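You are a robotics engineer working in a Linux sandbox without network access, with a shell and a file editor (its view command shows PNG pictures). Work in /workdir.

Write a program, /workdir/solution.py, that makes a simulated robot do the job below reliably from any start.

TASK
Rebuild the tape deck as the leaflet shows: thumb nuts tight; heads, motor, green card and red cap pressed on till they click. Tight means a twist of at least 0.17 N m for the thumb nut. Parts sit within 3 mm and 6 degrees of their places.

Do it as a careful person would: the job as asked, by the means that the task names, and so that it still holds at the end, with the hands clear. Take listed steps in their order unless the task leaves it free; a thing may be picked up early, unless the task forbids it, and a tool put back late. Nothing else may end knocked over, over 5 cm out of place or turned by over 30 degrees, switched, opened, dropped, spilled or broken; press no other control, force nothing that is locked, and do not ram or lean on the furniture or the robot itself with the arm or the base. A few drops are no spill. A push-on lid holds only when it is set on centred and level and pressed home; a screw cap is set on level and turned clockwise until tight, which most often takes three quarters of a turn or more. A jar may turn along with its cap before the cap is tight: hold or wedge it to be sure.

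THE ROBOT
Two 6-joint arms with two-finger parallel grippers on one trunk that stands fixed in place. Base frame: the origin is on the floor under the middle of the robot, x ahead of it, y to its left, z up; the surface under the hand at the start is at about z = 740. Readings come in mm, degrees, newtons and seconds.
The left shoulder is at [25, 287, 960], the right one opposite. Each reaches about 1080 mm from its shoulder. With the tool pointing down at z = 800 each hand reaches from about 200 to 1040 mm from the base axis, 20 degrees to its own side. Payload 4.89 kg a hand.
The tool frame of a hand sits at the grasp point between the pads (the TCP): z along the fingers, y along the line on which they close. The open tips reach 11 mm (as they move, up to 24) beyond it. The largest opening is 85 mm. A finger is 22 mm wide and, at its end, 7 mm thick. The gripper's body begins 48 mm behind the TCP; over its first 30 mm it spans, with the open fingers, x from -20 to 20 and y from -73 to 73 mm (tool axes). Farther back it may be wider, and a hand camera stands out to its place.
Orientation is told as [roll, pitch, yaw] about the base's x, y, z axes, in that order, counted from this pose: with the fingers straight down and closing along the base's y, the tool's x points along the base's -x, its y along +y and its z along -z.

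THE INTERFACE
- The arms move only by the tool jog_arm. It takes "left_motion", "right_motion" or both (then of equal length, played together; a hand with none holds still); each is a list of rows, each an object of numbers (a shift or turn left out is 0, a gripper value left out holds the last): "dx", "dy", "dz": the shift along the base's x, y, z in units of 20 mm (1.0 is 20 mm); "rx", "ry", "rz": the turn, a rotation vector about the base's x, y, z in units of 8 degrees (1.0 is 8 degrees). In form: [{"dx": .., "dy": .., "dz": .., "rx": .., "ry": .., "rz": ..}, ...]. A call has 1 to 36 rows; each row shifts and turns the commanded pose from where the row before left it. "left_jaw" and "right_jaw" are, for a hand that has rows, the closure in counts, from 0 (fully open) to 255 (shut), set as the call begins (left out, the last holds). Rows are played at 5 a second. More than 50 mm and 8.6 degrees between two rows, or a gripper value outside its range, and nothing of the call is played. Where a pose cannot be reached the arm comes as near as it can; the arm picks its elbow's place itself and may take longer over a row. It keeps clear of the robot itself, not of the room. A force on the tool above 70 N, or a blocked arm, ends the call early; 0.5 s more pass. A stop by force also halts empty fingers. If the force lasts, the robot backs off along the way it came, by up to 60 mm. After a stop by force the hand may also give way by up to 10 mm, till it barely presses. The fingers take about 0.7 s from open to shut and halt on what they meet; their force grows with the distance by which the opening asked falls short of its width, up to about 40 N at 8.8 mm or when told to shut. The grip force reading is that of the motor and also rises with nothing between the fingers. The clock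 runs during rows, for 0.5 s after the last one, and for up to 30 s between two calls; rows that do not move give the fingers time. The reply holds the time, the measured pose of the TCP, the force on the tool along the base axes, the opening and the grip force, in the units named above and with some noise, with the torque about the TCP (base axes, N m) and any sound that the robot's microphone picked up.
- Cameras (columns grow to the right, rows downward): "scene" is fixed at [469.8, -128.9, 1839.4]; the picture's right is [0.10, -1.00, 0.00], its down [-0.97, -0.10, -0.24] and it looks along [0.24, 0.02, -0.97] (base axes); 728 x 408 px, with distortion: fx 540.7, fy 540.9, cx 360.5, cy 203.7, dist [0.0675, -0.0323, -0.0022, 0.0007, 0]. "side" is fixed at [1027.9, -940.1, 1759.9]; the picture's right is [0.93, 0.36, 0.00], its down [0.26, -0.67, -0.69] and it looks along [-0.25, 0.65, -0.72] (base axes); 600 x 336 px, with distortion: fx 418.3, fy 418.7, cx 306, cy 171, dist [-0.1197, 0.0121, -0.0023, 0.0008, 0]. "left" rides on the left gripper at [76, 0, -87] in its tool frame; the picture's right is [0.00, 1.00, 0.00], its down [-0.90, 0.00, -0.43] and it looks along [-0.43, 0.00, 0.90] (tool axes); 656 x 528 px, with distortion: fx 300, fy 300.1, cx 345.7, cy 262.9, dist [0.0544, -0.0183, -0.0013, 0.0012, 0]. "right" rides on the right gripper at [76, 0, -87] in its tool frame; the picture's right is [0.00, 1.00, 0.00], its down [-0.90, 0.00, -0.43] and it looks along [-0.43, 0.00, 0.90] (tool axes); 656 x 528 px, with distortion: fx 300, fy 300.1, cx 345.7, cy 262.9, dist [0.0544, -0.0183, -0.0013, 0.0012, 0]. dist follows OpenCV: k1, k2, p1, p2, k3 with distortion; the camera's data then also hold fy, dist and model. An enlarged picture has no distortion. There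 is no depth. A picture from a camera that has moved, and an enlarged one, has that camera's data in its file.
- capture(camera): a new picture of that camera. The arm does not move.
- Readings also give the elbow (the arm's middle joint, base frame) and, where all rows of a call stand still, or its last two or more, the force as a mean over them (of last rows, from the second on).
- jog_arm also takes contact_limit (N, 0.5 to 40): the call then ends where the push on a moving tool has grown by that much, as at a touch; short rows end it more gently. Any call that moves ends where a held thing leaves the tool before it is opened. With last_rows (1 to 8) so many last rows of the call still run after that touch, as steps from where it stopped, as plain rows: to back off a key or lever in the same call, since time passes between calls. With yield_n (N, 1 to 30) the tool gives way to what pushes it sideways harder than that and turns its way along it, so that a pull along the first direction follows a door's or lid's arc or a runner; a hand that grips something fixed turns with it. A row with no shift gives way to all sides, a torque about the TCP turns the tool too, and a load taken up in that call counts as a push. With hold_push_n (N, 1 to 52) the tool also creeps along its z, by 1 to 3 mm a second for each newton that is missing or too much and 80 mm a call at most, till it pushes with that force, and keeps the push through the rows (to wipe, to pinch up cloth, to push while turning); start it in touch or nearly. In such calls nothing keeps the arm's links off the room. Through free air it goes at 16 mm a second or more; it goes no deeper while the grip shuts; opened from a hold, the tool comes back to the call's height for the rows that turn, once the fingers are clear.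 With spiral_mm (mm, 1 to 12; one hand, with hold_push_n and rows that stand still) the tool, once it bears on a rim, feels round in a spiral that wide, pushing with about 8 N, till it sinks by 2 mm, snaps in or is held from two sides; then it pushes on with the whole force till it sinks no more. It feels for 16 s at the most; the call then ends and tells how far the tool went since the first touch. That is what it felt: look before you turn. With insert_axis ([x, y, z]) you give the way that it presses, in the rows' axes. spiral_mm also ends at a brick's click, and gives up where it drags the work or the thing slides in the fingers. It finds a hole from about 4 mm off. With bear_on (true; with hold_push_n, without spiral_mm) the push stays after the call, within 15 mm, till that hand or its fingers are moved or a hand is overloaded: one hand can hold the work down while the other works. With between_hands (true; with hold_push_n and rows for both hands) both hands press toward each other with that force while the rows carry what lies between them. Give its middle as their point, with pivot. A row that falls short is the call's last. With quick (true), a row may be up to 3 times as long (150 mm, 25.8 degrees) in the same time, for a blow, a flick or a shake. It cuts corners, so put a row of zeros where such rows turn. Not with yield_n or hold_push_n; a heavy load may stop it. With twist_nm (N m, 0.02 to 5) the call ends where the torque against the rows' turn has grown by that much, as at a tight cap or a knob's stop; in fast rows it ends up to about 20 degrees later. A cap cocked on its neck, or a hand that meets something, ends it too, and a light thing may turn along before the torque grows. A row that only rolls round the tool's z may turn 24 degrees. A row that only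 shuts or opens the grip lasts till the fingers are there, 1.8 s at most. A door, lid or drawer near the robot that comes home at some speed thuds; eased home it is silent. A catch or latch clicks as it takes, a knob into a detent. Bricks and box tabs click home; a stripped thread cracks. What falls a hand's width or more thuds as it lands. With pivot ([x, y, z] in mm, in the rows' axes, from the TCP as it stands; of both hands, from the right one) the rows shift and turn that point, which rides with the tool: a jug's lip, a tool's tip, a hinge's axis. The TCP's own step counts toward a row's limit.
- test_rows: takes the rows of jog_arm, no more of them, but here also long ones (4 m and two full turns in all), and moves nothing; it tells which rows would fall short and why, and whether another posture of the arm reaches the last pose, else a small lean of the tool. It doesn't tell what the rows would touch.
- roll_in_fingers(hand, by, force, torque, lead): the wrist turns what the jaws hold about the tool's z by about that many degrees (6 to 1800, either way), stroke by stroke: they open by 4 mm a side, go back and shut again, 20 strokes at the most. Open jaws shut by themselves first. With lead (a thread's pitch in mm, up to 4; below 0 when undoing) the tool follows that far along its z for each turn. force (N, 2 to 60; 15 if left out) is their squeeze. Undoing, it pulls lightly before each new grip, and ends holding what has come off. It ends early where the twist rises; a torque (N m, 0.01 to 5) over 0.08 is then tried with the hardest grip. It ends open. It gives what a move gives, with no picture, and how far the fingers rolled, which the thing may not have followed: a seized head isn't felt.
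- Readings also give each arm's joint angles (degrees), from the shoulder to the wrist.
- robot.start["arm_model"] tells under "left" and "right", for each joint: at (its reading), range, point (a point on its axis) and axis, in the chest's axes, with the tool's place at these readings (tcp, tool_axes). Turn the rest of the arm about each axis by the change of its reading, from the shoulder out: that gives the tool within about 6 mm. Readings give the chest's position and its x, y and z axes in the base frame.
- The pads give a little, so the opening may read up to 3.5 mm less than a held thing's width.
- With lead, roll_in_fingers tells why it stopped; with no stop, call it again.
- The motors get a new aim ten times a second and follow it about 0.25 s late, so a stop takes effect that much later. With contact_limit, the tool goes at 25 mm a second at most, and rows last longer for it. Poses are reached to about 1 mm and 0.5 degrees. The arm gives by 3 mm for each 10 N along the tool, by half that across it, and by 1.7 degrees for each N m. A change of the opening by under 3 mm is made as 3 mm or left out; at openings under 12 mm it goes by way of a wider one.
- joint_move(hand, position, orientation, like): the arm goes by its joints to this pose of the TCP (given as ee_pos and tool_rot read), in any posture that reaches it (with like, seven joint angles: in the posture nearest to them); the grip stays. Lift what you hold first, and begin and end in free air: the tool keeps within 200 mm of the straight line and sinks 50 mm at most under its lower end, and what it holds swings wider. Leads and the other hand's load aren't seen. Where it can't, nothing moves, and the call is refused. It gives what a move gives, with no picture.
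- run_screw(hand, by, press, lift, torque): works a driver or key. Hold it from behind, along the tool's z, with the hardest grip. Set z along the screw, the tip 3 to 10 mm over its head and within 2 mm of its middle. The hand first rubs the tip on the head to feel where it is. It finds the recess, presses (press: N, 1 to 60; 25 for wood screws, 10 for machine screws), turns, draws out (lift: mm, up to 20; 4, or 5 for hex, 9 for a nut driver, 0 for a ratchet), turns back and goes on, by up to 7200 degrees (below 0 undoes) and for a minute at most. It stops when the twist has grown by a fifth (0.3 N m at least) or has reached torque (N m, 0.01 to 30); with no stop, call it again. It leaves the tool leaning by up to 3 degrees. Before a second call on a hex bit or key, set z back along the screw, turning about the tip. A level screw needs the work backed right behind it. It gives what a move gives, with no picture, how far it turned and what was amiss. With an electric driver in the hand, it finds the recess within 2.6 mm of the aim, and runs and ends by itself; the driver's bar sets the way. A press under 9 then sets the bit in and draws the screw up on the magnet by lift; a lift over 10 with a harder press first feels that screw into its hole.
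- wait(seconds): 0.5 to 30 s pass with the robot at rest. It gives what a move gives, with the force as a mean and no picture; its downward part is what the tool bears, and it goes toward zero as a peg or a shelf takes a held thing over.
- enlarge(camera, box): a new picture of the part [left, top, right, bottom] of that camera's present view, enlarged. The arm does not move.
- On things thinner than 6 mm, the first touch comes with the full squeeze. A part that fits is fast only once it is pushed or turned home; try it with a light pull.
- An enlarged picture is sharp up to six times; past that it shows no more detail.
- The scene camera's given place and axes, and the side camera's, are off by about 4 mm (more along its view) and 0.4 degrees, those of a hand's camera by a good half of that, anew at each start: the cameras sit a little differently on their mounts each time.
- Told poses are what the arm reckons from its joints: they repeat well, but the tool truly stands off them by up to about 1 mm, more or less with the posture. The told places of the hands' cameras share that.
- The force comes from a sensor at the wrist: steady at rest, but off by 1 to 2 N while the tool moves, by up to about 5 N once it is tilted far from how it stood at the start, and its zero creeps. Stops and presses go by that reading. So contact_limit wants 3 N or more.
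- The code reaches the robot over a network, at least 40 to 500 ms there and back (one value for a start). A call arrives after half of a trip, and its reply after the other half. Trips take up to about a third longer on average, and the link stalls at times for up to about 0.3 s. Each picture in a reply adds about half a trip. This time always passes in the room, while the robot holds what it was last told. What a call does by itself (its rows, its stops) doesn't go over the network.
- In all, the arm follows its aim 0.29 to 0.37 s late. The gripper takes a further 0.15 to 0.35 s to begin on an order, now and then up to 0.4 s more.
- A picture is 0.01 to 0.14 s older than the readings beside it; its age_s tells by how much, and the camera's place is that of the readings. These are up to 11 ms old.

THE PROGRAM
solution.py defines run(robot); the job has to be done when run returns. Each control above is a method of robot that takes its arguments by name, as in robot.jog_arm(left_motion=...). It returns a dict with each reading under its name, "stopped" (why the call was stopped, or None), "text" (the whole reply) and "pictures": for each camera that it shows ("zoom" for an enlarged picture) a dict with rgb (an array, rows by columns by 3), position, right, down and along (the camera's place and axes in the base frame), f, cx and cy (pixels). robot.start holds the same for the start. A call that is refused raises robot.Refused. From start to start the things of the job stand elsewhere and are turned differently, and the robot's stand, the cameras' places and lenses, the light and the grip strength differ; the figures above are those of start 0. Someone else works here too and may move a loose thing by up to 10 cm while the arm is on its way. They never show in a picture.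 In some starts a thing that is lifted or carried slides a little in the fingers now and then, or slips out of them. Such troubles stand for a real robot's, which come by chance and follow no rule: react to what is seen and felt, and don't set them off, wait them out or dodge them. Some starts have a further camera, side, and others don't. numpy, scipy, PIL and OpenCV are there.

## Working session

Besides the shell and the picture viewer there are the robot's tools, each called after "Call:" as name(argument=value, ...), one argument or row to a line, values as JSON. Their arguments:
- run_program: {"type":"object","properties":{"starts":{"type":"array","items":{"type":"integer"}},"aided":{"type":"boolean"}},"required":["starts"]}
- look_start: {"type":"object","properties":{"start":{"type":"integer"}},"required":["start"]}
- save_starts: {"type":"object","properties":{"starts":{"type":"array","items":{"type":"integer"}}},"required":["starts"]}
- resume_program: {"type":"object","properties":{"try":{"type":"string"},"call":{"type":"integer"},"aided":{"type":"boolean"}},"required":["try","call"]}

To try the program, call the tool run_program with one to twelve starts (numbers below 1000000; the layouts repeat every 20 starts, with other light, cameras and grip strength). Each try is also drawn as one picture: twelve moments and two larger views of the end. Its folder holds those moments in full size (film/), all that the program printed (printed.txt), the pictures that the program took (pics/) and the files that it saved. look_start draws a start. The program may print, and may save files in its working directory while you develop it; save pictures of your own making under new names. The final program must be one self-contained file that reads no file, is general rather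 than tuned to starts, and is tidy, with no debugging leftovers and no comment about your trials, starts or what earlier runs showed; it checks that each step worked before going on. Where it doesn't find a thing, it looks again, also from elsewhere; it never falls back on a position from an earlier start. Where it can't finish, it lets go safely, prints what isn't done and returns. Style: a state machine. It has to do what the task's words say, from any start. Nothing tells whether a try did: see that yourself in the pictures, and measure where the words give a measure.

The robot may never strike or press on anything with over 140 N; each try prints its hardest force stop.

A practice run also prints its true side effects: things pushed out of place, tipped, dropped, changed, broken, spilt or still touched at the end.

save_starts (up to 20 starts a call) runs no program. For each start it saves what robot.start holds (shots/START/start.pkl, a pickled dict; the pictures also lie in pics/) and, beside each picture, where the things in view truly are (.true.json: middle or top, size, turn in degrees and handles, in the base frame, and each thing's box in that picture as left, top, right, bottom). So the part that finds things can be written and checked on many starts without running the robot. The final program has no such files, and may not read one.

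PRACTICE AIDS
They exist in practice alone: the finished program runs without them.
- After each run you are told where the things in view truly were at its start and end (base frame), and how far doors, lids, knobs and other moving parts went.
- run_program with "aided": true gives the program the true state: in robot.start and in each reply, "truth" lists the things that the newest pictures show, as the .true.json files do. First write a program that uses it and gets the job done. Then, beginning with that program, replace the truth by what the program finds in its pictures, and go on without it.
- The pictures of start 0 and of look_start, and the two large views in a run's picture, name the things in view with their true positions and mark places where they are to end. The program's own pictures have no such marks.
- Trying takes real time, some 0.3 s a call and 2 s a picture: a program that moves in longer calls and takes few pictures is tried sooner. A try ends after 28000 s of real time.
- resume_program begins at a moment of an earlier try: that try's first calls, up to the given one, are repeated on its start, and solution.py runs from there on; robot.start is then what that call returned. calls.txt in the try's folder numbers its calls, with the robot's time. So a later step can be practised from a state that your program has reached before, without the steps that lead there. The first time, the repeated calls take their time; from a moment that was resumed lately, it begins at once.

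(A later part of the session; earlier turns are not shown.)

```bash
cd /workdir && cat src/10_base.py src/20_things.py src/30_vision.py
```

```text
"""Rebuilds the tape deck that the leaflet shows.

The hand cameras survey the table. Every thing is located by fitting the edges of a small 3-D
model to enlarged pictures. A state machine then takes the leaflet's steps in order: it finds the
part, stands it up or hands it over by way of the table if need be, measures how it sits in the
fingers, sets it on its pin, presses or screws it home and looks whether it is in place.
Lengths are in mm, angles in degrees, poses are 4 x 4 matrices in the base frame.
"""
from contextlib import suppress
from dataclasses import dataclass, replace
from functools import cache, cached_property
from itertools import product

import cv2
import numpy as np
from scipy.spatial.transform import Rotation

HANDS = ("left", "right")
TABLE = 740.0
PLATE = 24.0
UP = np.array([0.0, 0.0, 1.0])


# ---------------------------------------------------------------- poses

def turn(axis, degrees):
    """A pose that turns about the named axis or about a unit vector."""
    axis = np.eye(3)["xyz".index(axis)] if isinstance(axis, str) else axis
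    pose = np.eye(4)
    pose[:3, :3] = cv2.Rodrigues(np.radians(degrees) * np.asarray(axis, float))[0]
    return pose


def spin(vector):
    """A pose that turns by a rotation vector."""
    return turn(vector, 1.0)


def shift(*offset):
    pose = np.eye(4)
    pose[:3, 3] = offset
    return pose


def placed(pose, position):
    """The same orientation at another position."""
    pose = pose.copy()
    pose[:3, 3] = position
    return pose


def raised(pose, height):
    return shift(0, 0, height) @ pose


def inverse(pose):
    back = np.eye(4)
    back[:3, :3] = pose[:3, :3].T
    back[:3, 3] = -pose[:3, 3] @ pose[:3, :3]
    return back


def apply(pose, points):
    return np.asarray(points, float) @ pose[:3, :3].T + pose[:3, 3]


def rotation_between(start, end):
    """The rotation vector, in base axes, that turns one pose's axes into the other's."""
    return Rotation.from_matrix(end[:3, :3] @ start[:3, :3].T).as_rotvec(degrees=True)


def distance(a, b):
    """The level distance between two positions."""
    return float(np.hypot(a[0] - b[0], a[1] - b[1]))


def wrap(degrees):
    return (degrees + 180.0) % 360.0 - 180.0


def heading(vector):
    return float(np.degrees(np.arctan2(vector[1], vector[0])))


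def lean_of(axis):
    """The rotation vector that tips the vertical over into the given unit vector."""
    side = np.hypot(axis[0], axis[1])
    angle = np.degrees(np.arctan2(side, axis[2]))
    return np.array([-axis[1], axis[0], 0.0]) * angle / max(side, 1e-9)


FINGERS_DOWN = turn("y", 180)


def lean_in(tool):
    """How far the fingers are from pointing straight down."""
    return float(np.degrees(np.arccos(np.clip(-tool[2, 2], -1, 1))))


def tool_pose(position, yaw, lean=0.0):
    """Fingers down, turned by yaw, their tips swung away from the camera's side by lean."""
    return placed(turn("z", yaw) @ turn("y", -lean) @ FINGERS_DOWN, position)


# ---------------------------------------------------------------- shapes

class Shape:
    """Upright cylinders (x, y, r, z0, z1) and boxes (x0, x1, y0, y1, z0, z1), with rings
    (x, y, r, z) and flat frames (given as boxes) drawn on them."""

    def __init__(self, cylinders=(), boxes=(), rings=(), frames=(), step=1.0):
        self.cylinders = np.array(cylinders, float).reshape(-1, 5)
        self.boxes = np.array(boxes, float).reshape(-1, 3, 2)
        self.step = step
        rims = [[self._circle(x, y, r, z) for z in ends] for x, y, r, *ends in cylinders]
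        corners = [np.array(np.meshgrid(*box)).reshape(3, -1).T for box in self.boxes]
        self.solids = [np.vstack([rim[0] for rim in pair]) for pair in rims] + corners
        self.outline = np.vstack(self.solids)
        self.middle = (self.outline.min(0) + self.outline.max(0)) / 2
        self.radius = float(np.linalg.norm(self.outline - self.middle, axis=1).max())
        edges = [rim for pair in rims for rim in pair] + [self._circle(*ring) for ring in rings]
        for box in (*boxes, *frames):
            edges += self._box_edges(np.reshape(box, (3, 2)))
        self._points, self._tangents = (np.vstack(part) for part in zip(*edges))

    def _circle(self, x, y, r, z):
        angle = np.linspace(0, 2 * np.pi, max(16, int(2 * np.pi * r / self.step)), endpoint=False)
        cos, sin = np.cos(angle), np.sin(angle)
        return np.c_[x + r * cos, y + r * sin, z + 0 * cos], np.c_[-sin, cos, 0 * cos]

    def _line(self, start, end):
        run = np.subtract(end, start)
        length = np.linalg.norm(run)
        count = int(length / self.step)
        share = (np.arange(count)[:, None] + 1) / (count + 1)
        return start + share * run, np.tile(run / length, (count, 1))

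    def _box_edges(self, box):
        corners = np.unique(np.array(np.meshgrid(*box)).reshape(3, -1).T, axis=0)
        return [self._line(a, b) for i, a in enumerate(corners) for b in corners[:i]
                if np.count_nonzero(a != b) == 1]

    def edges(self, eye):
        """Points and tangents of the edges that are in sight from the eye."""
        edges = [(self._points, self._tangents)]
        for x, y, r, z0, z1 in self.cylinders:
            away = np.hypot(eye[0] - x, eye[1] - y)
            if away > r and z1 - z0 > 2 * self.step:
                towards = np.arctan2(eye[1] - y, eye[0] - x)
                for angle in towards + np.array([-1, 1]) * np.arccos(r / away):
                    side = x + r * np.cos(angle), y + r * np.sin(angle)
                    edges.append(self._line(np.array([*side, z0]), np.array([*side, z1])))
        points, tangents = (np.vstack(part) for part in zip(*edges))
        seen = ~self.hides(points, eye)
        return points[seen], tangents[seen]

    def hides(self, points, eye, grow=-0.12):
        """Which of the points lie behind one of the solids, seen from the eye."""
        start, ray = points[:, None], (eye - points + 1e-9)[:, None]
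        low = (self.boxes[..., 0] - grow - start) / ray
        high = (self.boxes[..., 1] + grow - start) / ray
        enter, leave = np.minimum(low, high).max(2), np.maximum(low, high).min(2)
        hidden = (np.maximum(enter, 0) < leave).any(1)
        x, y, r, z0, z1 = self.cylinders.T
        dx, dy = start[..., 0] - x, start[..., 1] - y
        a, b = ray[..., 0] ** 2 + ray[..., 1] ** 2, dx * ray[..., 0] + dy * ray[..., 1]
        root = np.sqrt(np.maximum(b * b - a * (dx * dx + dy * dy - (r + grow) ** 2), 0))
        low, high = ((z - start[..., 2]) / ray[..., 2] for z in (z0 - grow, z1 + grow))
        enter = np.maximum((-b - root) / a, np.minimum(low, high))
        leave = np.minimum((-b + root) / a, np.maximum(low, high))
        return hidden | (np.maximum(enter, 0) < leave).any(1)


def block(half_x, half_y, z0, z1, x=0.0, y=0.0):
    return x - half_x, x + half_x, y - half_y, y + half_y, z0, z1


# ---------------------------------------------------------------- the deck and its parts

def drum(hub, height, socket):
    return Shape([(0, 0, 30.8, 0, 14), (0, 0, hub, 14, height)],
                 rings=[(0, 0, 3.3, height), (0, 0, socket, 0)], step=1.5)


def gear(radius, hub, height):
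    return Shape([(0, 0, radius - 1.4, 0, 5), (0, 0, hub, 5, height)], step=0.8,
                 rings=[(0, 0, 2.83, height), (0, 0, 2.83, 0), (0, 0, radius, 0), (0, 0, radius, 5)])


def roller(radius, height, *rings):
    return Shape([(0, 0, radius, 0, height)],
                 rings=[(0, 0, r, z) for r in rings for z in (0, height)], step=0.6)


def head(half_width, window):
    faces = [block(window, 0, 11.2, 21.7, y=y) for y in (-8.1, 8.1)]
    return Shape(boxes=[block(half_width - 0.15, 7.85, 0, 24.7)], step=0.8,
                 frames=[block(half_width - 0.15, 7.85, 9.4, 9.4), block(4, 2.2, 0, 0), *faces])


def pin(x, y, radius, top, collar):
    return [(x, y, 5.4, 0, collar), (x, y, radius, collar, top - 1)]


# The deck's frame lies in the middle of its plate, x to the right and y towards the two posts.
DECK = Shape(
    cylinders=[*pin(-84, 18, 2, 27.3, 5), *pin(24, 18, 2, 27.3, 5), *pin(66, 20, 2.5, 32.4, 3.5),
               *pin(66, 8.5, 1.8, 23.7, 2), *pin(104, -17.3, 2.5, 19.5, 1.6),
               *pin(98, -58, 2.5, 20.5, 1.6), *pin(-66, -56, 2.5, 24.5, 1.6),
               *pin(-21, -56, 2.5, 19.5, 1.6), *pin(24, -56, 2.5, 24.5, 1.6),
               (-30, 36, 21.2, 0, 5.1), (-30, 36, 2.95, 5.1, 51),
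               (110, 22, 13.4, 0, 1.1), (110, 22, 2.9, 1.1, 7.5),
               (-119, 82, 6, 0, 34.8), (-119, 82, 2.95, 34.8, 53),
               (119, 82, 6, 0, 34.8), (119, 82, 2.95, 34.8, 53)],
    boxes=[block(134.4, 94.4, -8, -0.6),
           block(12.4, 9.4, 0, 1.1, 34, 54), block(3.5, 1.4, 1.1, 8.2, 34, 54),
           block(8.4, 9.4, 0, 1.1, -116, -4), block(3.5, 1.4, 1.1, 8.2, -116, -4),
           block(21.4, 7.4, 0, 1.1, -98, 50), block(15, 1.1, 1.1, 6.8, -98, 50)],
    step=2.0)

# The leaflet's frame lies on the table under its lower edge; the sheet leans back along x.
LEAFLET = Shape(boxes=[(x, x + 6, -213, 213, 0, 17 + 1.74 * x) for x in range(0, 144, 6)]
                + [(144, 300, -213, 213, 0, 268)],
                step=50.0)

STANDING, FALLEN, ON_ITS_SIDE = np.eye(4), turn("x", 90), turn("y", 90)


@dataclass(eq=False)
class Kind:
    """A kind of part. Its frame lies in the middle of its foot, with z up as it is mounted."""
    name: str
    shape: Shape
    colour: tuple = ()      # its tint against the table (see View.tints), and the share of it so tinted
    widths: tuple = ()      # between the pads: one if it is round, else along x and along y
    hold: float = 0.0       # the height of the fingertips when it is held from above
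    rests: tuple = ()       # the ways it may lie, other than upright
    off_centre: float = 0.0  # how far from its middle it is held, towards the camera's side
    underside: tuple = ()   # its colour from below, if that is another

    @property
    def waist(self):
        return self.shape.middle[2]

    @property
    def round(self):
        return len(self.widths) == 1

    @property
    def wheel(self):
        """Whether it is a disc with a hub."""
        return self.round and not self.rests

    def resting(self, rest, spot, yaw, floor=TABLE):
        """Its pose when it lies so, with its middle over the spot."""
        pose = turn("z", yaw) @ rest
        middle, lowest = apply(pose, self.shape.middle), apply(pose, self.shape.outline)[:, 2].min()
        return placed(pose, (spot[0] - middle[0], spot[1] - middle[1], floor - lowest))


DULL_DRUM = Kind("dull drum half", drum(11.7, 24, 3.3), (0.29, 0.14, -0.05, 0.55), (23.4,), 15.5)
SHINY_DRUM = Kind("shiny drum half", drum(19, 23, 12.3), (-0.41, -0.25, -0.17, 0.25), (38,), 15.2,
                  underside=DULL_DRUM.colour)
NUT = Kind("thumb nut", Shape([(0, 0, 7, 0, 5), (0, 0, 12.3, 5, 14)], rings=[(0, 0, 3.35, z) for z in (0, 14)]),
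           (0.45, -0.25, 0.3, 0.6), (25,), 3, (FALLEN,))
PINCH_ROLLER = Kind("pinch roller", roller(8.5, 21.9, 2.9, 5), (0.24, 0.12, -0.65, 0.3), (17,), 6, (FALLEN,))
GUIDE_ROLLER = Kind("guide roller", roller(6.5, 20.7, 2.33), (0.27, 0.03, 0.2, 0.5), (13,), 6, (FALLEN,))
AUDIO_HEAD = Kind("audio head", head(11, 6.5), (0.48, 0.56, -0.55, 0.4), (22, 16), 10, (FALLEN, ON_ITS_SIDE))
ERASE_HEAD = Kind("erase head", head(7, 4.3), (0.85, -0.6, -0.2, 0.5), (14, 16), 10, (FALLEN, ON_ITS_SIDE))
CAP = Kind("red cap", Shape([(0, 0, 6.45, 0, 10.2)], step=0.6,
                            rings=[(0, 0, 2.6, 0), (0, 0, 3.2, 0), (0, 0, 6.45, 7.1), (0, 0, 6.45, 7.7)]),
           (1.2, 0.06, -0.7, 0.5), (13,), 2, (FALLEN,))
CARD = Kind("green card", Shape(
    boxes=[block(19.8, 5.9, 0, 8.1), block(19, 0.8, 8.1, 29.3), block(9.8, 4, 13.5, 26.4),
           block(2.5, 2, 16, 24.9, -14.5), block(2.5, 2, 16, 24.9, 14.5)]),
    (-0.36, -0.24, -0.28, 0.13), (40, 8), 17, (turn("x", 95),))
MOTOR = Kind("motor", Shape([(0, 0, 12.1, 0, 26), (0, 0, 4.5, 29.2, 32.7)],
                            rings=[(0, 0, 3.2, 0), (0, 0, 12.1, 8.8)]),
             (0.28, 0.08, 0.06, 0.5), (24.2,), 10, (FALLEN,))
BLACK_REEL = Kind("black reel table", gear(25, 8, 21), (0.26, 0.22, -0.75, 0.7), (17,), 7)
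WHITE_REEL = Kind("white reel table", gear(25, 8, 21), (0.29, 0.14, 0.47, 0.7), (17,), 7)
IDLER = Kind("idler gear", gear(20, 6.9, 16), (0.52, -0.9, 0.1, 0.6), (14,), 6.5)
SMALL_GEAR = Kind("small gear", gear(14, 6.4, 16), (-0.12, 0.78, -0.49, 0.6), (13,), 6.5)
CAM_GEAR = Kind("large cam gear", gear(27, 7.9, 17), (0.25, 0.19, 0.0, 0.7), (16,), 6.5)
BAR = Kind("bridge bar", Shape(boxes=[block(129.7, 9, 0, 9)], step=2.0,
                               rings=[(x, 0, r, 9) for x in (-119, 119) for r in (3.4, 4.2)]),
           (0.26, 0.2, -0.42, 0.5), (260, 18), 1.5, off_centre=25)


@dataclass(eq=False)
class Step:
    """One part of the leaflet, and where on the deck it belongs."""
    kind: Kind
    place: tuple            # of its foot
    pin_top: float
    fastening: str = ""

    @property
    def length(self):
        """How far the part goes onto its pin."""
        return self.pin_top - self.place[2]

    @property
    def hover(self):
        """How far above its place the part is held for a look at both."""
        return 72 - self.place[2]


STEPS = (
    Step(DULL_DRUM, (-30, 36, 6.1), 52), Step(SHINY_DRUM, (-30, 36, 20), 52),
    Step(NUT, (-30, 36, 42.8), 52, "screw"),
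    Step(PINCH_ROLLER, (66, 20, 3.6), 32.4),
    Step(GUIDE_ROLLER, (-84, 18, 4.8), 27.3), Step(GUIDE_ROLLER, (24, 18, 4.8), 27.3),
    Step(AUDIO_HEAD, (34, 54, 1.3), 8.2, "press"), Step(ERASE_HEAD, (-116, -4, 1.3), 8.2, "press"),
    Step(CAP, (66, 20, 26), 32.4, "press"),
    Step(CARD, (-98, 50, 1.3), 6.8, "press"), Step(MOTOR, (110, 22, 1.5), 7.5, "press"),
    Step(BLACK_REEL, (24, -56, 1.9), 24.5), Step(IDLER, (-21, -56, 1.9), 19.5),
    Step(WHITE_REEL, (-66, -56, 1.9), 24.5),
    Step(SMALL_GEAR, (104, -17.3, 1.9), 19.5), Step(CAM_GEAR, (98, -58, 1.9), 20.5),
    Step(BAR, (0, 82, 35.4), 54),
    Step(NUT, (-119, 82, 44.4), 54, "screw"), Step(NUT, (119, 82, 44.4), 54, "screw"),
)
KINDS = tuple(dict.fromkeys(step.kind for step in STEPS))

# ---------------------------------------------------------------- seeing

def disc(radius):
    return cv2.getStructuringElement(cv2.MORPH_ELLIPSE, (2 * int(radius) + 1,) * 2)


def tints_of(rgb):
    """Each pixel's log red / green, log blue / green and log green."""
    red, green, blue = cv2.split(np.log(cv2.GaussianBlur(np.float32(rgb), (0, 0), 1.2) + 6))
    return np.dstack([red - green, blue - green, green])


def table_hue(rgb):
    """The first two tints of the table, which is the greenest large thing in a picture."""
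    hues = tints_of(rgb)[4::8, 4::8, :2].reshape(-1, 2)
    sums = hues.sum(1)
    return np.median(hues[np.abs(sums - np.percentile(sums, 10)) < 0.08], 0)


def fingertip(opening):
    """How far the tips reach beyond the TCP."""
    return float(np.interp(opening, [0, 18, 31, 45, 58, 72, 85],
                           [23.4, 23.2, 22.6, 21.0, 18.7, 14.9, 10.2]))


def gripper_boxes(opening):
    """The fingers, their links and the palm, in the tool's frame."""
    tip, gap = fingertip(opening), opening / 2
    boxes = [(-20, 20, -45, 45, -95, -48)]
    for half, y0, y1, z0, z1 in ((11, gap, gap + 7, tip - 37.5, tip),
                                 (9, gap + 7, gap + 13.5, tip - 40, tip - 5.5),
                                 (19, gap, gap + 34, tip - 62, tip - 38),
                                 (19, min(gap, 20), 76, -95, tip - 62)):
        boxes += [(-half, half, y0, y1, z0, z1), (-half, half, -y1, -y0, z0, z1)]
    return boxes


class View:
    """An enlarged picture from a hand's camera, with the hand as it stood."""

    def __init__(self, picture, tool, mount, opening, hue):
        self.rgb = np.asarray(picture["rgb"])
        self.hue = hue
        self.size = np.array(self.rgb.shape[1::-1])
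        self.focal = picture["f"]
        self.centre = np.array([picture["cx"], picture["cy"]])
        self.tool = tool
        self.gripper = Shape(boxes=gripper_boxes(opening), step=20.0)
        self._tinted = {}
        self.mount_on(mount)

    def mount_on(self, mount):
        self.camera = self.tool @ mount
        self.eye = self.camera[:3, 3]
        self._responses = {}

    def project(self, points):
        """Pixels of points in the base frame, and their depths."""
        local = (points - self.eye) @ self.camera[:3, :3]
        depth = np.maximum(local[..., 2], 1e-3)
        return local[..., :2] / depth[..., None] * self.focal + self.centre, depth

    def ray(self, pixel):
        return self.camera[:3, :3] @ np.append((pixel - self.centre) / self.focal, 1.0)

    def inside(self, pixels, border=3):
        return ((pixels > border) & (pixels < self.size - 1 - border)).all(-1)

    def unblocked(self, points, others=()):
        """Which points neither the gripper nor the other (shape, pose) pairs hide."""
        free = np.ones(len(points), bool)
        for shape, pose in ((self.gripper, self.tool), *others):
            back = inverse(pose)
            free &= ~shape.hides(apply(back, points), apply(back, self.eye), 0.6)
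        return free

    def per_mm(self, point):
        """Pixels to the millimetre at the point."""
        return self.focal / float(self.project(point)[1])

    @cached_property
    def image(self):
        """The picture smoothed, with its grain evened out between dark and bright."""
        return cv2.GaussianBlur(np.sqrt(np.float32(self.rgb) + 4), (0, 0), 0.8)

    @cached_property
    def tints(self):
        """Each pixel's tints, less the table's there."""
        tints = tints_of(self.rgb)
        sample = tints[4::8, 4::8]
        table = (np.abs(sample[..., :2] - self.hue) < 0.1).all(2)
        usual = np.float32(np.median(sample[table], 0) if table.sum() > 80 else (*self.hue, 4.5))
        table = np.float32((np.abs(sample - usual) < (0.08, 0.08, 0.7)).all(2))
        light = (cv2.GaussianBlur(table * (sample[..., 2] - usual[2]), (0, 0), 7)
                 / (cv2.GaussianBlur(table, (0, 0), 7) + 0.02))
        tints[..., 2] -= cv2.resize(light, tuple(self.size))
        return tints - usual

    @cached_property
    def foreign(self):
        """The pixels that do not show the bare table, which looks less green in the shade."""
        shade = np.minimum(self.tints[..., 2], 0)
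        mask = np.hypot(self.tints[..., 0] + 0.1 * shade, self.tints[..., 1] + 0.04 * shade) > 0.11
        return cv2.morphologyEx(mask.astype(np.uint8), cv2.MORPH_CLOSE, disc(2)) > 0

    def tinted(self, tint):
        """The pixels that may show a thing of this tint; a dark thing may look any darker, and a
        bright one may be lost in glare."""
        if tint not in self._tinted:
            red, blue = np.abs(tint[:2])
            hue = np.hypot(tint[0] - 0.27, tint[1] - 0.16)
            room = np.array([0.07 + 0.2 * red, 0.08 + 0.25 * blue, 0.3 + 1.5 * hue])
            darker = np.array([0, 0, 5.0 * (tint[2] < -0.6)])
            mask = cv2.inRange(self.tints, tuple(tint - room - darker), tuple(tint + room)) > 0
            self._tinted[tint] = mask | (self.rgb[..., 0] > 232) if tint[2] > 0.05 else mask
        return self._tinted[tint]

    def coloured_like(self, kind):
        """A picture whose mean over such a part, whichever way up it lies, is about 1."""
        return sum(np.float32(self.tinted(colour[:3])) / colour[3] for colour in (kind.colour, kind.underside) if colour)

    def silhouette(self, *placements, grow=0):
        """The pixels that the (shape, pose) pairs cover."""
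        mask = np.zeros(self.size[::-1], np.uint8)
        for shape, pose in placements:
            for solid in shape.solids:
                pixels, depth = self.project(apply(pose, solid))
                if (depth > 5).sum() > 2:
                    cv2.fillConvexPoly(mask, cv2.convexHull(pixels[depth > 5].round().astype(np.int32)), 1)
        return (cv2.dilate(mask, disc(grow)) if grow else mask) > 0

    def edges(self, shape, pose, others=()):
        """The shape's edge points in sight: places, pixels, normals in the picture, depths."""
        points, tangents = shape.edges(apply(inverse(pose), self.eye))
        points, ahead = apply(pose, points), apply(pose, points + 0.1 * tangents)
        pixels, depth = self.project(points)
        along = self.project(ahead)[0] - pixels
        length = np.linalg.norm(along, axis=1) + 1e-9
        keep = self.inside(pixels) & (length * depth > 0.03 * self.focal)
        keep[keep] = self.unblocked(points[keep], others)
        normals = np.c_[-along[:, 1], along[:, 0]] / length[:, None]
        return points[keep], pixels[keep], normals[keep], depth[keep]

    def nearest_edges(self, pixels, normals, reach):
        """Along each normal, the offset and the contrast of the likeliest edge within reach."""
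        offsets = np.arange(-reach - 2, reach + 3.0)
        tangents = np.c_[-normals[:, 1], normals[:, 0]]
        profile = 0
        for aside in (-1.5, 0.0, 1.5):
            at = (pixels + aside * tangents)[:, None] + offsets[:, None] * normals[:, None]
            profile = profile + cv2.remap(self.image, at.astype(np.float32), None, cv2.INTER_LINEAR,
                                          borderMode=cv2.BORDER_REPLICATE) / 3
        slope = np.linalg.norm(profile[:, 2:] - profile[:, :-2], axis=2)
        offsets, inner = offsets[2:-2], slope[:, 1:-1]
        peaks = inner * ((inner >= slope[:, 2:]) & (inner > slope[:, :-2]))
        best = (np.sqrt(peaks) * np.exp(-0.5 * (offsets / (0.6 * reach)) ** 2)).argmax(1)
        row = np.arange(len(best))
        before, top, after = (slope[row, best + i] for i in range(3))
        fine = 0.5 * (before - after) / np.minimum(before - 2 * top + after, -1e-6)
        return offsets[best] + np.clip(fine, -0.5, 0.5), peaks[row, best]

    def responses(self, scale):
        """For eight directions, how much each pixel of the scaled picture looks like an edge."""
        if scale not in self._responses:
            small = cv2.resize(self.image, None, fx=scale, fy=scale, interpolation=cv2.INTER_AREA)
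            dx, dy = (cv2.Sobel(small, -1, *order, scale=0.25) for order in ((1, 0), (0, 1)))
            slopes = [np.linalg.norm(dx * np.cos(angle) + dy * np.sin(angle), axis=2)
                      for angle in np.arange(8) * np.pi / 8]
            clear = [np.maximum(slopes[i] - slopes[(i + 4) % 8] - 0.1, 0) for i in range(8)]
            self._responses[scale] = np.array([cv2.GaussianBlur(c / (c + 0.6), (0, 0), 0.8)
                                               for c in clear])
        return self._responses[scale]

    def resemblance(self, shape, pose, middles):
        """How well the picture's edges suit the shape when it is shifted to each of these middles."""
        middle = apply(pose, shape.middle)
        _, pixels, normals, _ = self.edges(shape, pose)
        if len(pixels) < 12:
            return np.zeros(len(middles))
        scale = min(1.0, round(14 / shape.radius / self.per_mm(middle), 1) + 0.1)
        responses, every = self.responses(scale), len(pixels) // 100 + 1
        shifts = np.round((self.project(middles)[0] - self.project(middle)[0]) * scale).astype(int)
        low, high = shifts.min(0), shifts.max(0)
        columns, rows = (np.clip(np.round((pixels[::every, axis, None] + 0.5) * scale - 0.5).astype(int)
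                                 + np.arange(low[axis], high[axis] + 1), 0, responses.shape[2 - axis] - 1)
                         for axis in (0, 1))
        sectors = np.round(np.arctan2(normals[::every, 1], normals[::every, 0]) * 8 / np.pi).astype(int) % 8
        scores = responses[sectors[:, None, None], rows[:, :, None], columns[:, None]].mean(0)
        return scores[shifts[:, 1] - low[1], shifts[:, 0] - low[0]]

    def colouring(self, kind, middles):
        """How well the colours round each of these points suit such a part, from 0 to 1."""
        pixels = self.project(middles)[0]
        width = int(min(kind.shape.radius, 25) * self.per_mm(middles.mean(0))) + 1
        share = cv2.blur(self.coloured_like(kind), (width, width))
        columns, rows = np.clip(pixels, 0, self.size - 1).astype(int).T
        return np.minimum(share[rows, columns], 1) * self.inside(pixels)


def edge_equations(view, shape, pose, reach, others):
    """For each edge point that has a match: its place, the direction in which a move shows in
    the picture, how far the match lies that way (mm) and a weight."""
    points, pixels, normals, depth = view.edges(shape, pose, others)
    if not len(points):
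        return points, points, depth, depth
    per_mm = view.focal / depth
    offsets, contrast = view.nearest_edges(pixels, normals, max(3, int(reach * np.median(per_mm))))
    inward = -((pixels - view.centre) * normals).sum(1) / view.focal
    directions = np.c_[normals, inward] @ view.camera[:3, :3].T
    return points, directions, offsets / per_mm, np.clip((contrast - 0.2) / 0.6, 0, 1)


def twist_rows(points, directions, frame):
    """How a shift and a turn, along and about the frame's axes, show at the edge points."""
    arms = np.radians(np.cross(points - frame[:3, 3], directions))
    return np.c_[directions @ frame[:3, :3], arms @ frame[:3, :3]]


def twisted(frame, twist):
    """The move, in the base frame, that a shift and a turn in the given frame amount to."""
    return frame @ placed(spin(twist[3:]), twist[:3]) @ inverse(frame)


def solve_robustly(rows, errors, weights, reach, spread, gone):
    """The step that best meets the edges; spread tells how far from its start each value may go."""
    stiffness = (1.0 / np.maximum(spread, 1e-4)) ** 2
    step = np.zeros(len(stiffness))
    for _ in range(6):
        trust = weights / (1 + ((errors - rows @ step) / (0.3 * reach)) ** 2)
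        step = np.linalg.solve(rows.T @ (rows * trust[:, None]) + np.diag(stiffness),
                               rows.T @ (trust * errors) - stiffness * gone)
    return step


def fit(views, shape, pose, spread, axes=np.eye(4), others=(), reaches=(2, 1.4, 1, 0.7, 0.7)):
    """Moves the shape, along and about the given axes, onto the edges in the pictures."""
    gone = np.zeros(6)
    for reach in reaches:
        frame = placed(axes, apply(pose, shape.middle))
        matches = [edge_equations(view, shape, pose, reach, others) for view in views]
        points, directions, errors, weights = (np.concatenate(part) for part in zip(*matches))
        step = solve_robustly(twist_rows(points, directions, frame), errors, weights, reach,
                              np.array(spread, float), gone)
        gone += step
        pose = twisted(frame, step) @ pose
    return pose


def support(views, shape, pose, others=(), tolerance=0.5):
    """The share of the shape's edges in sight that the pictures bear out."""
    matches = [edge_equations(view, shape, pose, 2 * tolerance, others) for view in views]
    _, _, errors, weights = (np.concatenate(part) for part in zip(*matches))
    return float((weights * (np.abs(errors) < tolerance)).sum() / max(len(errors), 30))


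def locate_deck(view, deck):
    """The deck's pose as this one view shows it, if that is within some 15 mm of the given one."""
    poses = [fit([view], DECK, shift(x, y, 0) @ deck, (20, 20, 3, 1e-4, 1e-4, 2), reaches=(5, 3, 2, 1.4))
             for x, y in product((-9, 0, 9), repeat=2)]
    return max(poses, key=lambda pose: support([view], DECK, pose, tolerance=1.0))


def calibrate(views, mount, deck):
    """Finds how the camera truly sits on the hand, from pictures of the deck from all round. At
    first the edges are sought where each view by itself shows the deck."""
    spread = np.array([20, 20, 0.05, 0.02, 0.02, 5, 3, 3, 3, 0.3, 0.3, 0.3])
    gone, shown = np.zeros(12), [inverse(view.camera) @ locate_deck(view, deck) for view in views]
    for reach in (8, 3, 2, 1.4, 1, 0.7, 0.7):
        frame, equations = placed(np.eye(4), deck[:3, 3]), []
        for view, local in zip(views, shown):
            pose = view.camera @ local if reach > 2 else deck
            points, directions, errors, weights = edge_equations(view, DECK, pose, min(reach, 2), ())
            errors = errors + ((points - apply(deck @ inverse(pose), points)) * directions).sum(1)
            equations.append((np.c_[twist_rows(points, directions, frame),
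                                    -twist_rows(points, directions, view.camera)], errors, weights))
        step = solve_robustly(*(np.concatenate(part) for part in zip(*equations)), reach, spread, gone)
        gone += step
        deck = twisted(frame, step[:6]) @ deck
        mount = mount @ twisted(np.eye(4), step[6:])
        for view in views:
            view.mount_on(mount)
    return mount, deck
```

```bash
cd /workdir && cat src/40_scene.py src/50_arm.py
```

```text
# ---------------------------------------------------------------- the scene

GRID_CORNER, GRID_SIZE = np.array([200.0, -800.0]), (1100, 1600)
LEVEL = (20, 20, 1e-4, 1e-4, 1e-4, 20)


class Trouble(Exception):
    """Something did not go as planned."""


@dataclass(eq=False)
class Thing:
    kind: Kind
    pose: np.ndarray
    likeness: float = 0.0

    @property
    def middle(self):
        return apply(self.pose, self.kind.shape.middle)

    @property
    def upright(self):
        return self.pose[2, 2] > 0.95

    @property
    def standing(self):
        """Whether it stands on the table as it will stand on the deck."""
        return self.pose[2, 2] > 0.9999 and abs(self.pose[2, 3] - TABLE) < 0.1


def placements(things):
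    return [(thing.kind.shape, thing.pose) for thing in things]


def from_above(view, mask, height):
    """A mask of the view, cast on the level grid of 1 mm cells at this height."""
    lens = np.array([[view.focal, 0, view.centre[0]], [0, view.focal, view.centre[1]], [0, 0, 1]])
    plane = np.c_[[0, 1, 0], [1, 0, 0], (*GRID_CORNER, height) - view.eye]
    return cv2.warpPerspective(mask.astype(np.uint8), lens @ view.camera[:3, :3].T @ plane, GRID_SIZE[::-1],
                               flags=cv2.INTER_NEAREST | cv2.WARP_INVERSE_MAP) > 0


def chart(views, height, known=()):
    """For each cell, how many views show it, and how many of them show it as bare table."""
    seen, bare = np.zeros((2, *GRID_SIZE), np.uint8)
    for view in views:
        clear = ~view.silhouette((view.gripper, view.tool), *known, grow=5 * view.focal / (view.eye[2] - TABLE))
        seen += from_above(view, clear, height)
        bare += from_above(view, clear & ~view.foreign, height)
    return seen, bare


def patches(mask, smallest):
    """The outlines, in the base frame, of the mask's patches of at least this area."""
    outlines = cv2.findContours(mask.astype(np.uint8), cv2.RETR_EXTERNAL, cv2.CHAIN_APPROX_NONE)[0]
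    return [np.float32(outline[:, 0, ::-1] + GRID_CORNER) for outline in outlines
            if cv2.contourArea(outline) >= smallest]


def cells(points):
    """Points of the base frame as the corners of a polygon on the grid."""
    return (np.asarray(points)[:, :2] - GRID_CORNER)[:, ::-1].round().astype(np.int32)


def on_grid(points):
    """The index, into a grid, of the cells under the points."""
    return tuple(np.clip(cells(points)[:, ::-1], 0, np.subtract(GRID_SIZE, 1)).T)


def rectangle(outline):
    """The middle, the length, the width and the heading of the rectangle round an outline."""
    middle, (length, width), yaw = cv2.minAreaRect(outline)
    return (middle, length, width, yaw) if length > width else (middle, width, length, yaw + 90)


def best_views(views, points, others=(), share=0.8):
    """The views that show that share of the points, the best first."""
    middle = points.mean(0)
    shown = [(view.inside(view.project(points)[0]) & view.unblocked(points, others)).mean() for view in views]
    sharp = [view.focal * (view.eye[2] - middle[2]) / np.sum((view.eye - middle) ** 2) for view in views]
    return [views[i] for i in np.argsort(-np.power(shown, 4) * sharp) if shown[i] >= share]


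def likeness(view, kind, pose, others, covered):
    """How well the picture bears out such a part there, from 0 to about 1: by its edges, by its
    colour, and by the table showing round it but not through it."""
    per_mm = view.per_mm(apply(pose, kind.shape.middle))
    body = view.silhouette((kind.shape, pose))
    away = cv2.distanceTransform((~body).astype(np.uint8), cv2.DIST_L2, 3)
    if (body & ~covered).sum() <= 0.3 * body.sum():
        return 0.0
    rim, body = (away > 2) & (away < 3 + 2 * per_mm) & ~covered, body & ~covered
    outline = view.foreign[body].mean() - (view.foreign[rim].mean() if rim.any() else 0)
    colour = min(1.0, view.tinted(kind.colour[:3])[body].mean() / kind.colour[3])
    edges = support([view], kind.shape, pose, others, max(0.5, 1.2 / per_mm))
    return float(np.sqrt(colour) * (outline + edges) / 2)


class Patch:
    """Something on the table, in a coarse picture that is 1 on it, -1 on the bare table and 0
    where the view is blocked."""

    def __init__(self, view, outline, covered):
        self.view = view
        self.spot, self.length, _, self.direction = rectangle(outline)
        middle = np.array([*self.spot, TABLE + 8])
        self.scale = 1 / view.per_mm(middle)
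        self.size = int(2 * self.length + 50)
        self.corner = view.project(middle)[0] - self.size / 2 / self.scale
        self.picture = self.crop(np.where(covered, 0, np.where(view.foreign, 1, -1)))
        own = np.zeros(self.picture.shape, np.uint8)
        cv2.fillPoly(own, [self.pixels(np.c_[outline, np.full(len(outline), middle[2])]).astype(np.int32)], 1)
        self.own = cv2.dilate(own, disc(7)) > 0

    def crop(self, image):
        return cv2.warpAffine(np.float32(image), np.c_[np.eye(2), -self.corner] * self.scale, (self.size,) * 2)

    def pixels(self, points):
        return (self.view.project(points)[0] - self.corner) * self.scale

    def match(self, shape, pose):
        """Slides the shape's silhouette over the patch; returns the best score and its pose."""
        solids = [self.pixels(apply(pose, solid)) for solid in shape.solids]
        low, high = np.vstack(solids).min(0) - 6, np.vstack(solids).max(0) + 7
        body = np.zeros((high - low)[::-1].astype(int), np.uint8)
        if max(body.shape) > self.size:
            return -1.0, pose
        for solid in solids:
            cv2.fillConvexPoly(body, cv2.convexHull(np.int32((solid - low - 0.5) * 8 + 4)), 1, shift=3)
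        rim = cv2.dilate(body, disc(5)) - cv2.dilate(body, disc(2))
        scores = cv2.matchTemplate(np.where(self.own, self.picture, np.minimum(self.picture, 0)),
                                   np.float32(body / body.sum() - rim / rim.sum()) / 2, cv2.TM_CCORR)
        _, score, _, at = cv2.minMaxLoc(scores)
        middle = apply(pose, shape.middle)
        ray = self.view.ray(self.view.project(middle)[0] + (at - low) / self.scale)
        return score, shift(*(self.view.eye + ray * (middle[2] - self.view.eye[2]) / ray[2] - middle)) @ pose

    def guesses(self, kind):
        """The poses in which such a part would best make this patch."""
        extent = np.ptp(kind.shape.outline, axis=0)
        tinted = self.crop(self.view.tinted(kind.colour[:3]))[self.own].sum()
        if extent[0] > 1.8 * self.length + 10 or tinted < 0.2 * kind.colour[3] * extent[0] * extent[1]:
            return []
        guesses = []
        for rest in (STANDING, *kind.rests):
            yaws = range(0, 360, 10) if rest[2, 2] < 0.5 else [0] if kind.round else range(0, 180, 10)
            matches = [self.match(kind.shape, kind.resting(rest, self.spot, yaw))
                       for yaw in ([self.direction] if kind is BAR else yaws)]
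            peaks = [(score, kind, pose) for i, (score, pose) in enumerate(matches)
                     if score >= max(matches[(i + near) % len(matches)][0] for near in range(-3, 4))]
            guesses += sorted(peaks, key=lambda peak: -peak[0])[:4]
        return guesses


def recognise(views, outline, kinds, others):
    """The likeliest part of these kinds that lies within the outline, if any is likely. Shade and
    glare spoil the colours, so in doubt the next view is asked."""
    things = []
    for view in views:
        covered = view.silhouette((view.gripper, view.tool), *others, grow=3)
        patch = Patch(view, outline, covered)
        guesses = sorted((guess for kind in kinds for guess in patch.guesses(kind)), key=lambda guess: -guess[0])
        for match, kind, pose in guesses:
            if match > guesses[0][0] - 0.3:
                pose = fit([view], kind.shape, pose, LEVEL, others=others)
                things.append(Thing(kind, pose, likeness(view, kind, pose, others, covered)))
        if any(thing.likeness > 0.72 for thing in things):
            break
    return max((thing for thing in things if thing.likeness > 0.45), key=lambda thing: thing.likeness, default=None)


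def unknown_thing(outline):
    middle, length, width, yaw = rectangle(outline)
    return Thing(Kind("unknown thing", Shape(boxes=[block(length / 2, width / 2, 0, 25)], step=5.0)),
                 placed(turn("z", yaw), (*middle, TABLE)))


class Scene:
    """What is known of the table: the deck, the leaflet, the mounted and the loose things."""

    def __init__(self, views):
        _, bare = chart(views, TABLE + 4)
        outlines = patches(cv2.morphologyEx(np.minimum(bare, 1), cv2.MORPH_OPEN, disc(8)), 20000)
        if not outlines:
            raise Trouble("the table is not in sight")
        table = np.zeros(GRID_SIZE, np.uint8)
        cv2.fillConvexPoly(table, cv2.convexHull(cells(np.vstack(outlines))), 1)
        self.table = cv2.erode(table, disc(9)) > 0
        self.mounted = []
        self.loose = []
        self.deck = self.find_deck(views)
        self.leaflet = self._find_leaflet(views)

    def _large_patches(self, views, height):
        seen, bare = chart(views, height)
        solid = cv2.morphologyEx(np.uint8(self.table & (seen > 0) & (bare == 0)), cv2.MORPH_CLOSE, disc(4))
        return [rectangle(outline) for outline in patches(cv2.morphologyEx(solid, cv2.MORPH_OPEN, disc(40)), 1)]

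    def find_deck(self, views):
        """The deck's pose, wherever it stands in these views."""
        guesses = []
        for middle, length, width, yaw in self._large_patches(views, TABLE + PLATE - 2):
            if abs(length - 270) < 35 and abs(width - 190) < 35:
                near = sorted(views, key=lambda view: distance(view.eye, middle))[:6]
                for flip in (0, 180):
                    pose = placed(turn("z", yaw + flip), (*middle, TABLE + PLATE))
                    for view in near:
                        found = fit([view], DECK, pose, LEVEL, reaches=(8, 6, 4, 2))
                        guesses.append((support([view], DECK, found, self.on_deck(found), 1.2), pose, found))
        if not guesses:
            raise Trouble("the chassis is not in sight")
        pose = max(guesses, key=lambda guess: sum(other[0] for other in guesses if other[1] is guess[1]))[1]
        return fit(sorted(views, key=lambda view: distance(view.eye, pose[:3, 3]))[:6], DECK, pose, LEVEL,
                   reaches=(8, 6, 4, 3, 2))

    def _find_leaflet(self, views):
        for middle, length, width, yaw in self._large_patches(views, TABLE + 4):
            if length > 350:
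                back = turn("z", yaw + (90 if np.sin(np.radians(yaw)) < 0 else -90))
                return placed(back, (*middle, TABLE)) @ shift(-width / 2, 0, 0)
        raise Trouble("the leaflet is not in sight")

    def on_deck(self, deck):
        """The (shape, pose) pairs of the mounted parts, for this pose of the deck."""
        return [(step.kind.shape, deck @ shift(*step.place)) for step in self.mounted]

    def fixtures(self):
        """The (shape, pose) pairs of the deck, of what is mounted on it and of the leaflet."""
        return [(DECK, self.deck), *self.on_deck(self.deck), (LEAFLET, self.leaflet)]

    def notice(self, views, spot=(0, 0), reach=np.inf):
        """Renews the loose things within reach of the spot, as far as these views show them."""
        deck = self.fixtures()[:-1]
        kinds = dict.fromkeys(step.kind for step in STEPS if step not in self.mounted)
        self.loose = [thing for thing in self.loose if distance(thing.middle, spot) > reach
                      or not best_views(views, apply(thing.pose, thing.kind.shape.outline), deck)]
        for dissent in (0, 0.5, 0.5):       # shiny parts mirror the table in some views
            known = placements(self.loose)
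            seen, bare = chart(views, TABLE + 8, self.fixtures() + known)
            solid = np.uint8(self.table & (seen > 0) & (bare <= dissent * seen))
            solid = cv2.morphologyEx(solid, cv2.MORPH_CLOSE, disc(2))
            unknown = []
            for outline in patches(cv2.morphologyEx(solid, cv2.MORPH_OPEN, disc(3)), 50):
                middle = outline.mean(0)
                border = np.c_[middle + 1.2 * (outline - middle), np.full(len(outline), TABLE + 8)]
                showing = best_views(views, border[::len(border) // 12], deck, 0.5)
                if showing and distance(middle, spot) < reach:
                    near = [pair for pair in known if distance(pair[1][:3, 3], middle) < pair[0].radius + 80]
                    thing = recognise(showing[:3], outline, kinds, deck + near)
                    (self.loose if thing else unknown).append(thing or unknown_thing(outline))
            if dissent and len(self.loose) == len(known):
                break
        self.loose += unknown

    def refit_deck(self, view, others):
        """Corrects the deck's pose by a close view; tells whether the view bears it out."""
        others = self.on_deck(self.deck) + others
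        for reaches in ((2, 1.4, 1, 0.7, 0.7), (8, 6, 4, 3, 2, 1.4, 1, 0.7)):
            deck = fit([view], DECK, self.deck, (5, 5, 0.05, 1e-4, 1e-4, 1), others=others, reaches=reaches)
            if support([view], DECK, deck, others) > 0.5:
                self.deck = deck
                return True
        return False

    def rise(self, view, step):
        """How far above its place the view shows a step's part on its pin; None if it is not there."""
        shape, place, others = step.kind.shape, self.deck @ shift(*step.place), self.fixtures()[:-1]
        poses = [fit([view], shape, raised(place, height), (0.2, 0.2, 3, 1e-4, 1e-4, 3), others=others)
                 for height in np.arange(0, step.length + 2, 3.5)]
        supports = [support([view], shape, pose, others) for pose in poses]
        best = int(np.argmax(np.add(supports, 0.1 * (np.arange(len(poses)) == 0))))
        trace("rise", view, step, poses, supports, best, others)
        there = supports[best] > (0.45 if step.fastening == "press" else 0.25)
        return poses[best][2, 3] - place[2, 3] if there else None

# ---------------------------------------------------------------- the arms

JAW_OPENINGS = (0, 8.8, 18.4, 31.3, 45.2, 58.5, 72.4, 85.3)
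JAW_COUNTS = (255, 230, 200, 160, 120, 80, 40, 0)
OPEN = 85.0
LONGEST_STRETCH = 815.0


class Link:
    """The robot, and what it has read last."""

    def __init__(self, robot):
        self.robot = robot
        self.readings = dict(robot.start)
        self.clicked = False

    def call(self, control, **arguments):
        try:
            reply = getattr(self.robot, control)(**arguments)
        except self.robot.Refused as refusal:
            raise Trouble(f"{control} was refused: {refusal}") from None
        self.readings.update(reply)
        self.clicked |= any(line.startswith("heard") and ("snap" in line or "click" in line)
                            for line in reply["text"].splitlines())
        return reply


@dataclass
class Posture:
    """The arm's elbow and wrist joints, how far it is stretched and how far its hand is twisted."""
    joints: np.ndarray
    stretch: float
    azimuth: float
    twist: float


class Arm:
    def __init__(self, link, name):
        self.link, self.name = link, name
        self.side = 1 if name == "left" else -1
        self.base = np.array([60.0, 420.0 * self.side, 960.0])
        self.lens = link.readings["pictures"][name]
        self.hue = table_hue(self.lens["rgb"])
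        camera = shift(*self.lens["position"])
        camera[:3, :3] = np.array([self.lens[axis] for axis in ("right", "down", "along")]).T
        camera[:3, :3] = Rotation.from_matrix(camera[:3, :3]).as_matrix()
        self.mount = inverse(self.pose) @ camera
        self.calibrated = False
        self.parking = tool_pose((420, 650 * self.side, 1080), 0)

    def reading(self, name):
        return self.link.readings[f"{self.name}_{name}"]

    @property
    def pose(self):
        pose = shift(*self.reading("ee_pos"))
        pose[:3, :3] = Rotation.from_euler("xyz", self.reading("tool_rot"), degrees=True).as_matrix()
        return pose @ FINGERS_DOWN

    @property
    def opening(self):
        return self.reading("opening")

    def posture(self, pose):
        """How the arm stands when the tool has this pose, if it can."""
        along = pose[:3, 2]
        wrist = pose[:3, 3] - 242 * along
        away = distance(wrist, self.base)
        if away < 250:
            return None
        azimuth = np.radians(heading(wrist - self.base)) + self.side * np.arcsin(134 / away)
        ahead, aside = turn("z", np.degrees(azimuth))[:3, :2].T
        outward = np.cross(along, aside)
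        outward /= np.linalg.norm(outward)
        inner = wrist - 100 * outward + 127 * self.side * aside
        out, up = (inner - self.base) @ ahead, inner[2] - self.base[2]
        stretch = float(np.hypot(out, up))
        twist = np.degrees(np.arctan2(np.cross(outward, pose[:3, 0]) @ along, -outward @ pose[:3, 0]))
        if not 200 < stretch < LONGEST_STRETCH or abs(twist) > 170 or abs(along @ aside) > 0.9:
            return None
        rise = np.arctan2(up, out) + np.arccos((stretch ** 2 + 425 ** 2 - 392 ** 2) / (850 * stretch))
        elbow = self.base + 425 * (np.cos(rise) * ahead + np.sin(rise) * UP)
        joints = np.array([elbow, inner, wrist - 100 * outward, wrist + 15 * outward])
        return Posture(joints, stretch, float(np.degrees(azimuth)), float(twist))

    def _attitude(self, pose):
        """The tool's lean, and its yaw as counted without passing the wrist's stop."""
        lean = lean_of(-pose[:3, 2])
        facing = heading(pose[:3, 3] - 242 * pose[:3, 2] - self.base) + 12 * self.side
        return lean, facing + wrap(heading(-(spin(-lean) @ pose)[:3, 0]) - facing)

    def line(self, start, goal, pace=40.0):
        """The poses of the rows that lead straight from one pose to another."""
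        (lean, yaw), (last_lean, last_yaw) = self._attitude(start), self._attitude(goal)
        run, tip = goal[:3, 3] - start[:3, 3], last_lean - lean
        count = int(max(np.linalg.norm(run) / pace, (np.linalg.norm(tip) + abs(last_yaw - yaw)) / 8)) + 1
        return [placed(spin(lean + share * tip) @ turn("z", yaw + share * (last_yaw - yaw)) @ FINGERS_DOWN,
                       start[:3, 3] + share * run) for share in np.arange(1, count + 1) / count]

    def jog(self, rows, **options):
        return self.link.call("jog_arm", **{f"{self.name}_motion": rows}, **options)

    def play(self, poses, **options):
        """Goes through the poses and comes to rest; returns why it was stopped, if it was."""
        rows = []
        for start, end in zip([self.pose, *poses], poses):
            step = *(end[:3, 3] - start[:3, 3]) / 20, *rotation_between(start, end) / 8
            rows.append(dict(zip(("dx", "dy", "dz", "rx", "ry", "rz"), map(float, step))))
        rows.append({})
        for first in range(0, len(rows), 36):
            stopped = self.jog(rows[first:first + 36], **options)["stopped"]
            if stopped:
                return stopped
        return None

    def follow(self, poses, **options):
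        """Goes a way on which nothing is expected to be met."""
        stopped = self.play(poses, **options)
        if stopped:
            raise Trouble(f"the {self.name} arm was {stopped}")

    def move(self, goal, pace=40.0, **options):
        self.follow(self.line(self.pose, goal, pace), **options)

    def settle(self, goal):
        """Corrects what is left of the way to the goal; the arm ignores steps of under a millimetre."""
        for _ in range(2):
            if (distance(self.pose[:3, 3], goal[:3, 3]) > 0.35
                    or np.linalg.norm(rotation_between(self.pose, goal)) > 0.4):
                self.play([raised(goal, 4), goal])

    def press(self, force, wiggle=0.0):
        """Pushes along the tool, going twice round a circle of this radius. Under a push the arm
        gives outwards; that, and any force from the side, is made up for."""
        felt, inward = np.array(self.reading("wrist_force")), heading(self.base - self.pose[:3, 3])
        centre = 0.15 * felt[:2] + 0.045 * (force - felt[2]) * turn("z", inward)[:2, 0]
        circle = [centre + wiggle * turn("z", inward + angle)[:2, 0] for angle in range(0, 720, 60) if wiggle]
        steps = np.diff([0 * centre, *circle, centre], axis=0) / 20
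        rows = [{"dx": float(dx), "dy": float(dy)} for dx, dy in steps]
        self.jog([{}] * 3 + rows + [{}] * max(2, 6 - len(rows)), hold_push_n=force)

    def jaws(self, opening):
        """The option of a move that sets the fingers to this opening."""
        return {f"{self.name}_jaw": int(round(np.interp(opening, JAW_OPENINGS, JAW_COUNTS)))}

    def set_fingers(self, opening):
        self.jog([{}, {}], **self.jaws(opening))

    def enlarge(self, box):
        picture = self.link.call("enlarge", camera=self.name, box=[int(side) for side in box])
        return View(picture["pictures"]["zoom"], self.pose, self.mount, self.opening, self.hue)

    def look_at(self, points):
        """An enlarged view that holds the points, as far as the camera sees them."""
        local = apply(inverse(self.pose @ self.mount), points)
        flat = local[:, :2] / np.maximum(local[:, 2:], 20)
        size = np.array(self.lens["rgb"].shape[1::-1])
        bulge = 1 + self.lens["dist"][0] * np.minimum((flat ** 2).sum(1, keepdims=True), 1)
        pixels = np.clip(flat * bulge * self.lens["f"] + (self.lens["cx"], self.lens["cy"]), 0, size)
        half = size / 2 * np.clip((np.ptp(pixels, axis=0) / size).max(), 1 / 6, 0.95)
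        middle = np.clip((pixels.min(0) + pixels.max(0)) / 2, half, size - half)
        return self.enlarge([*(middle - half), *(middle + half)])
```

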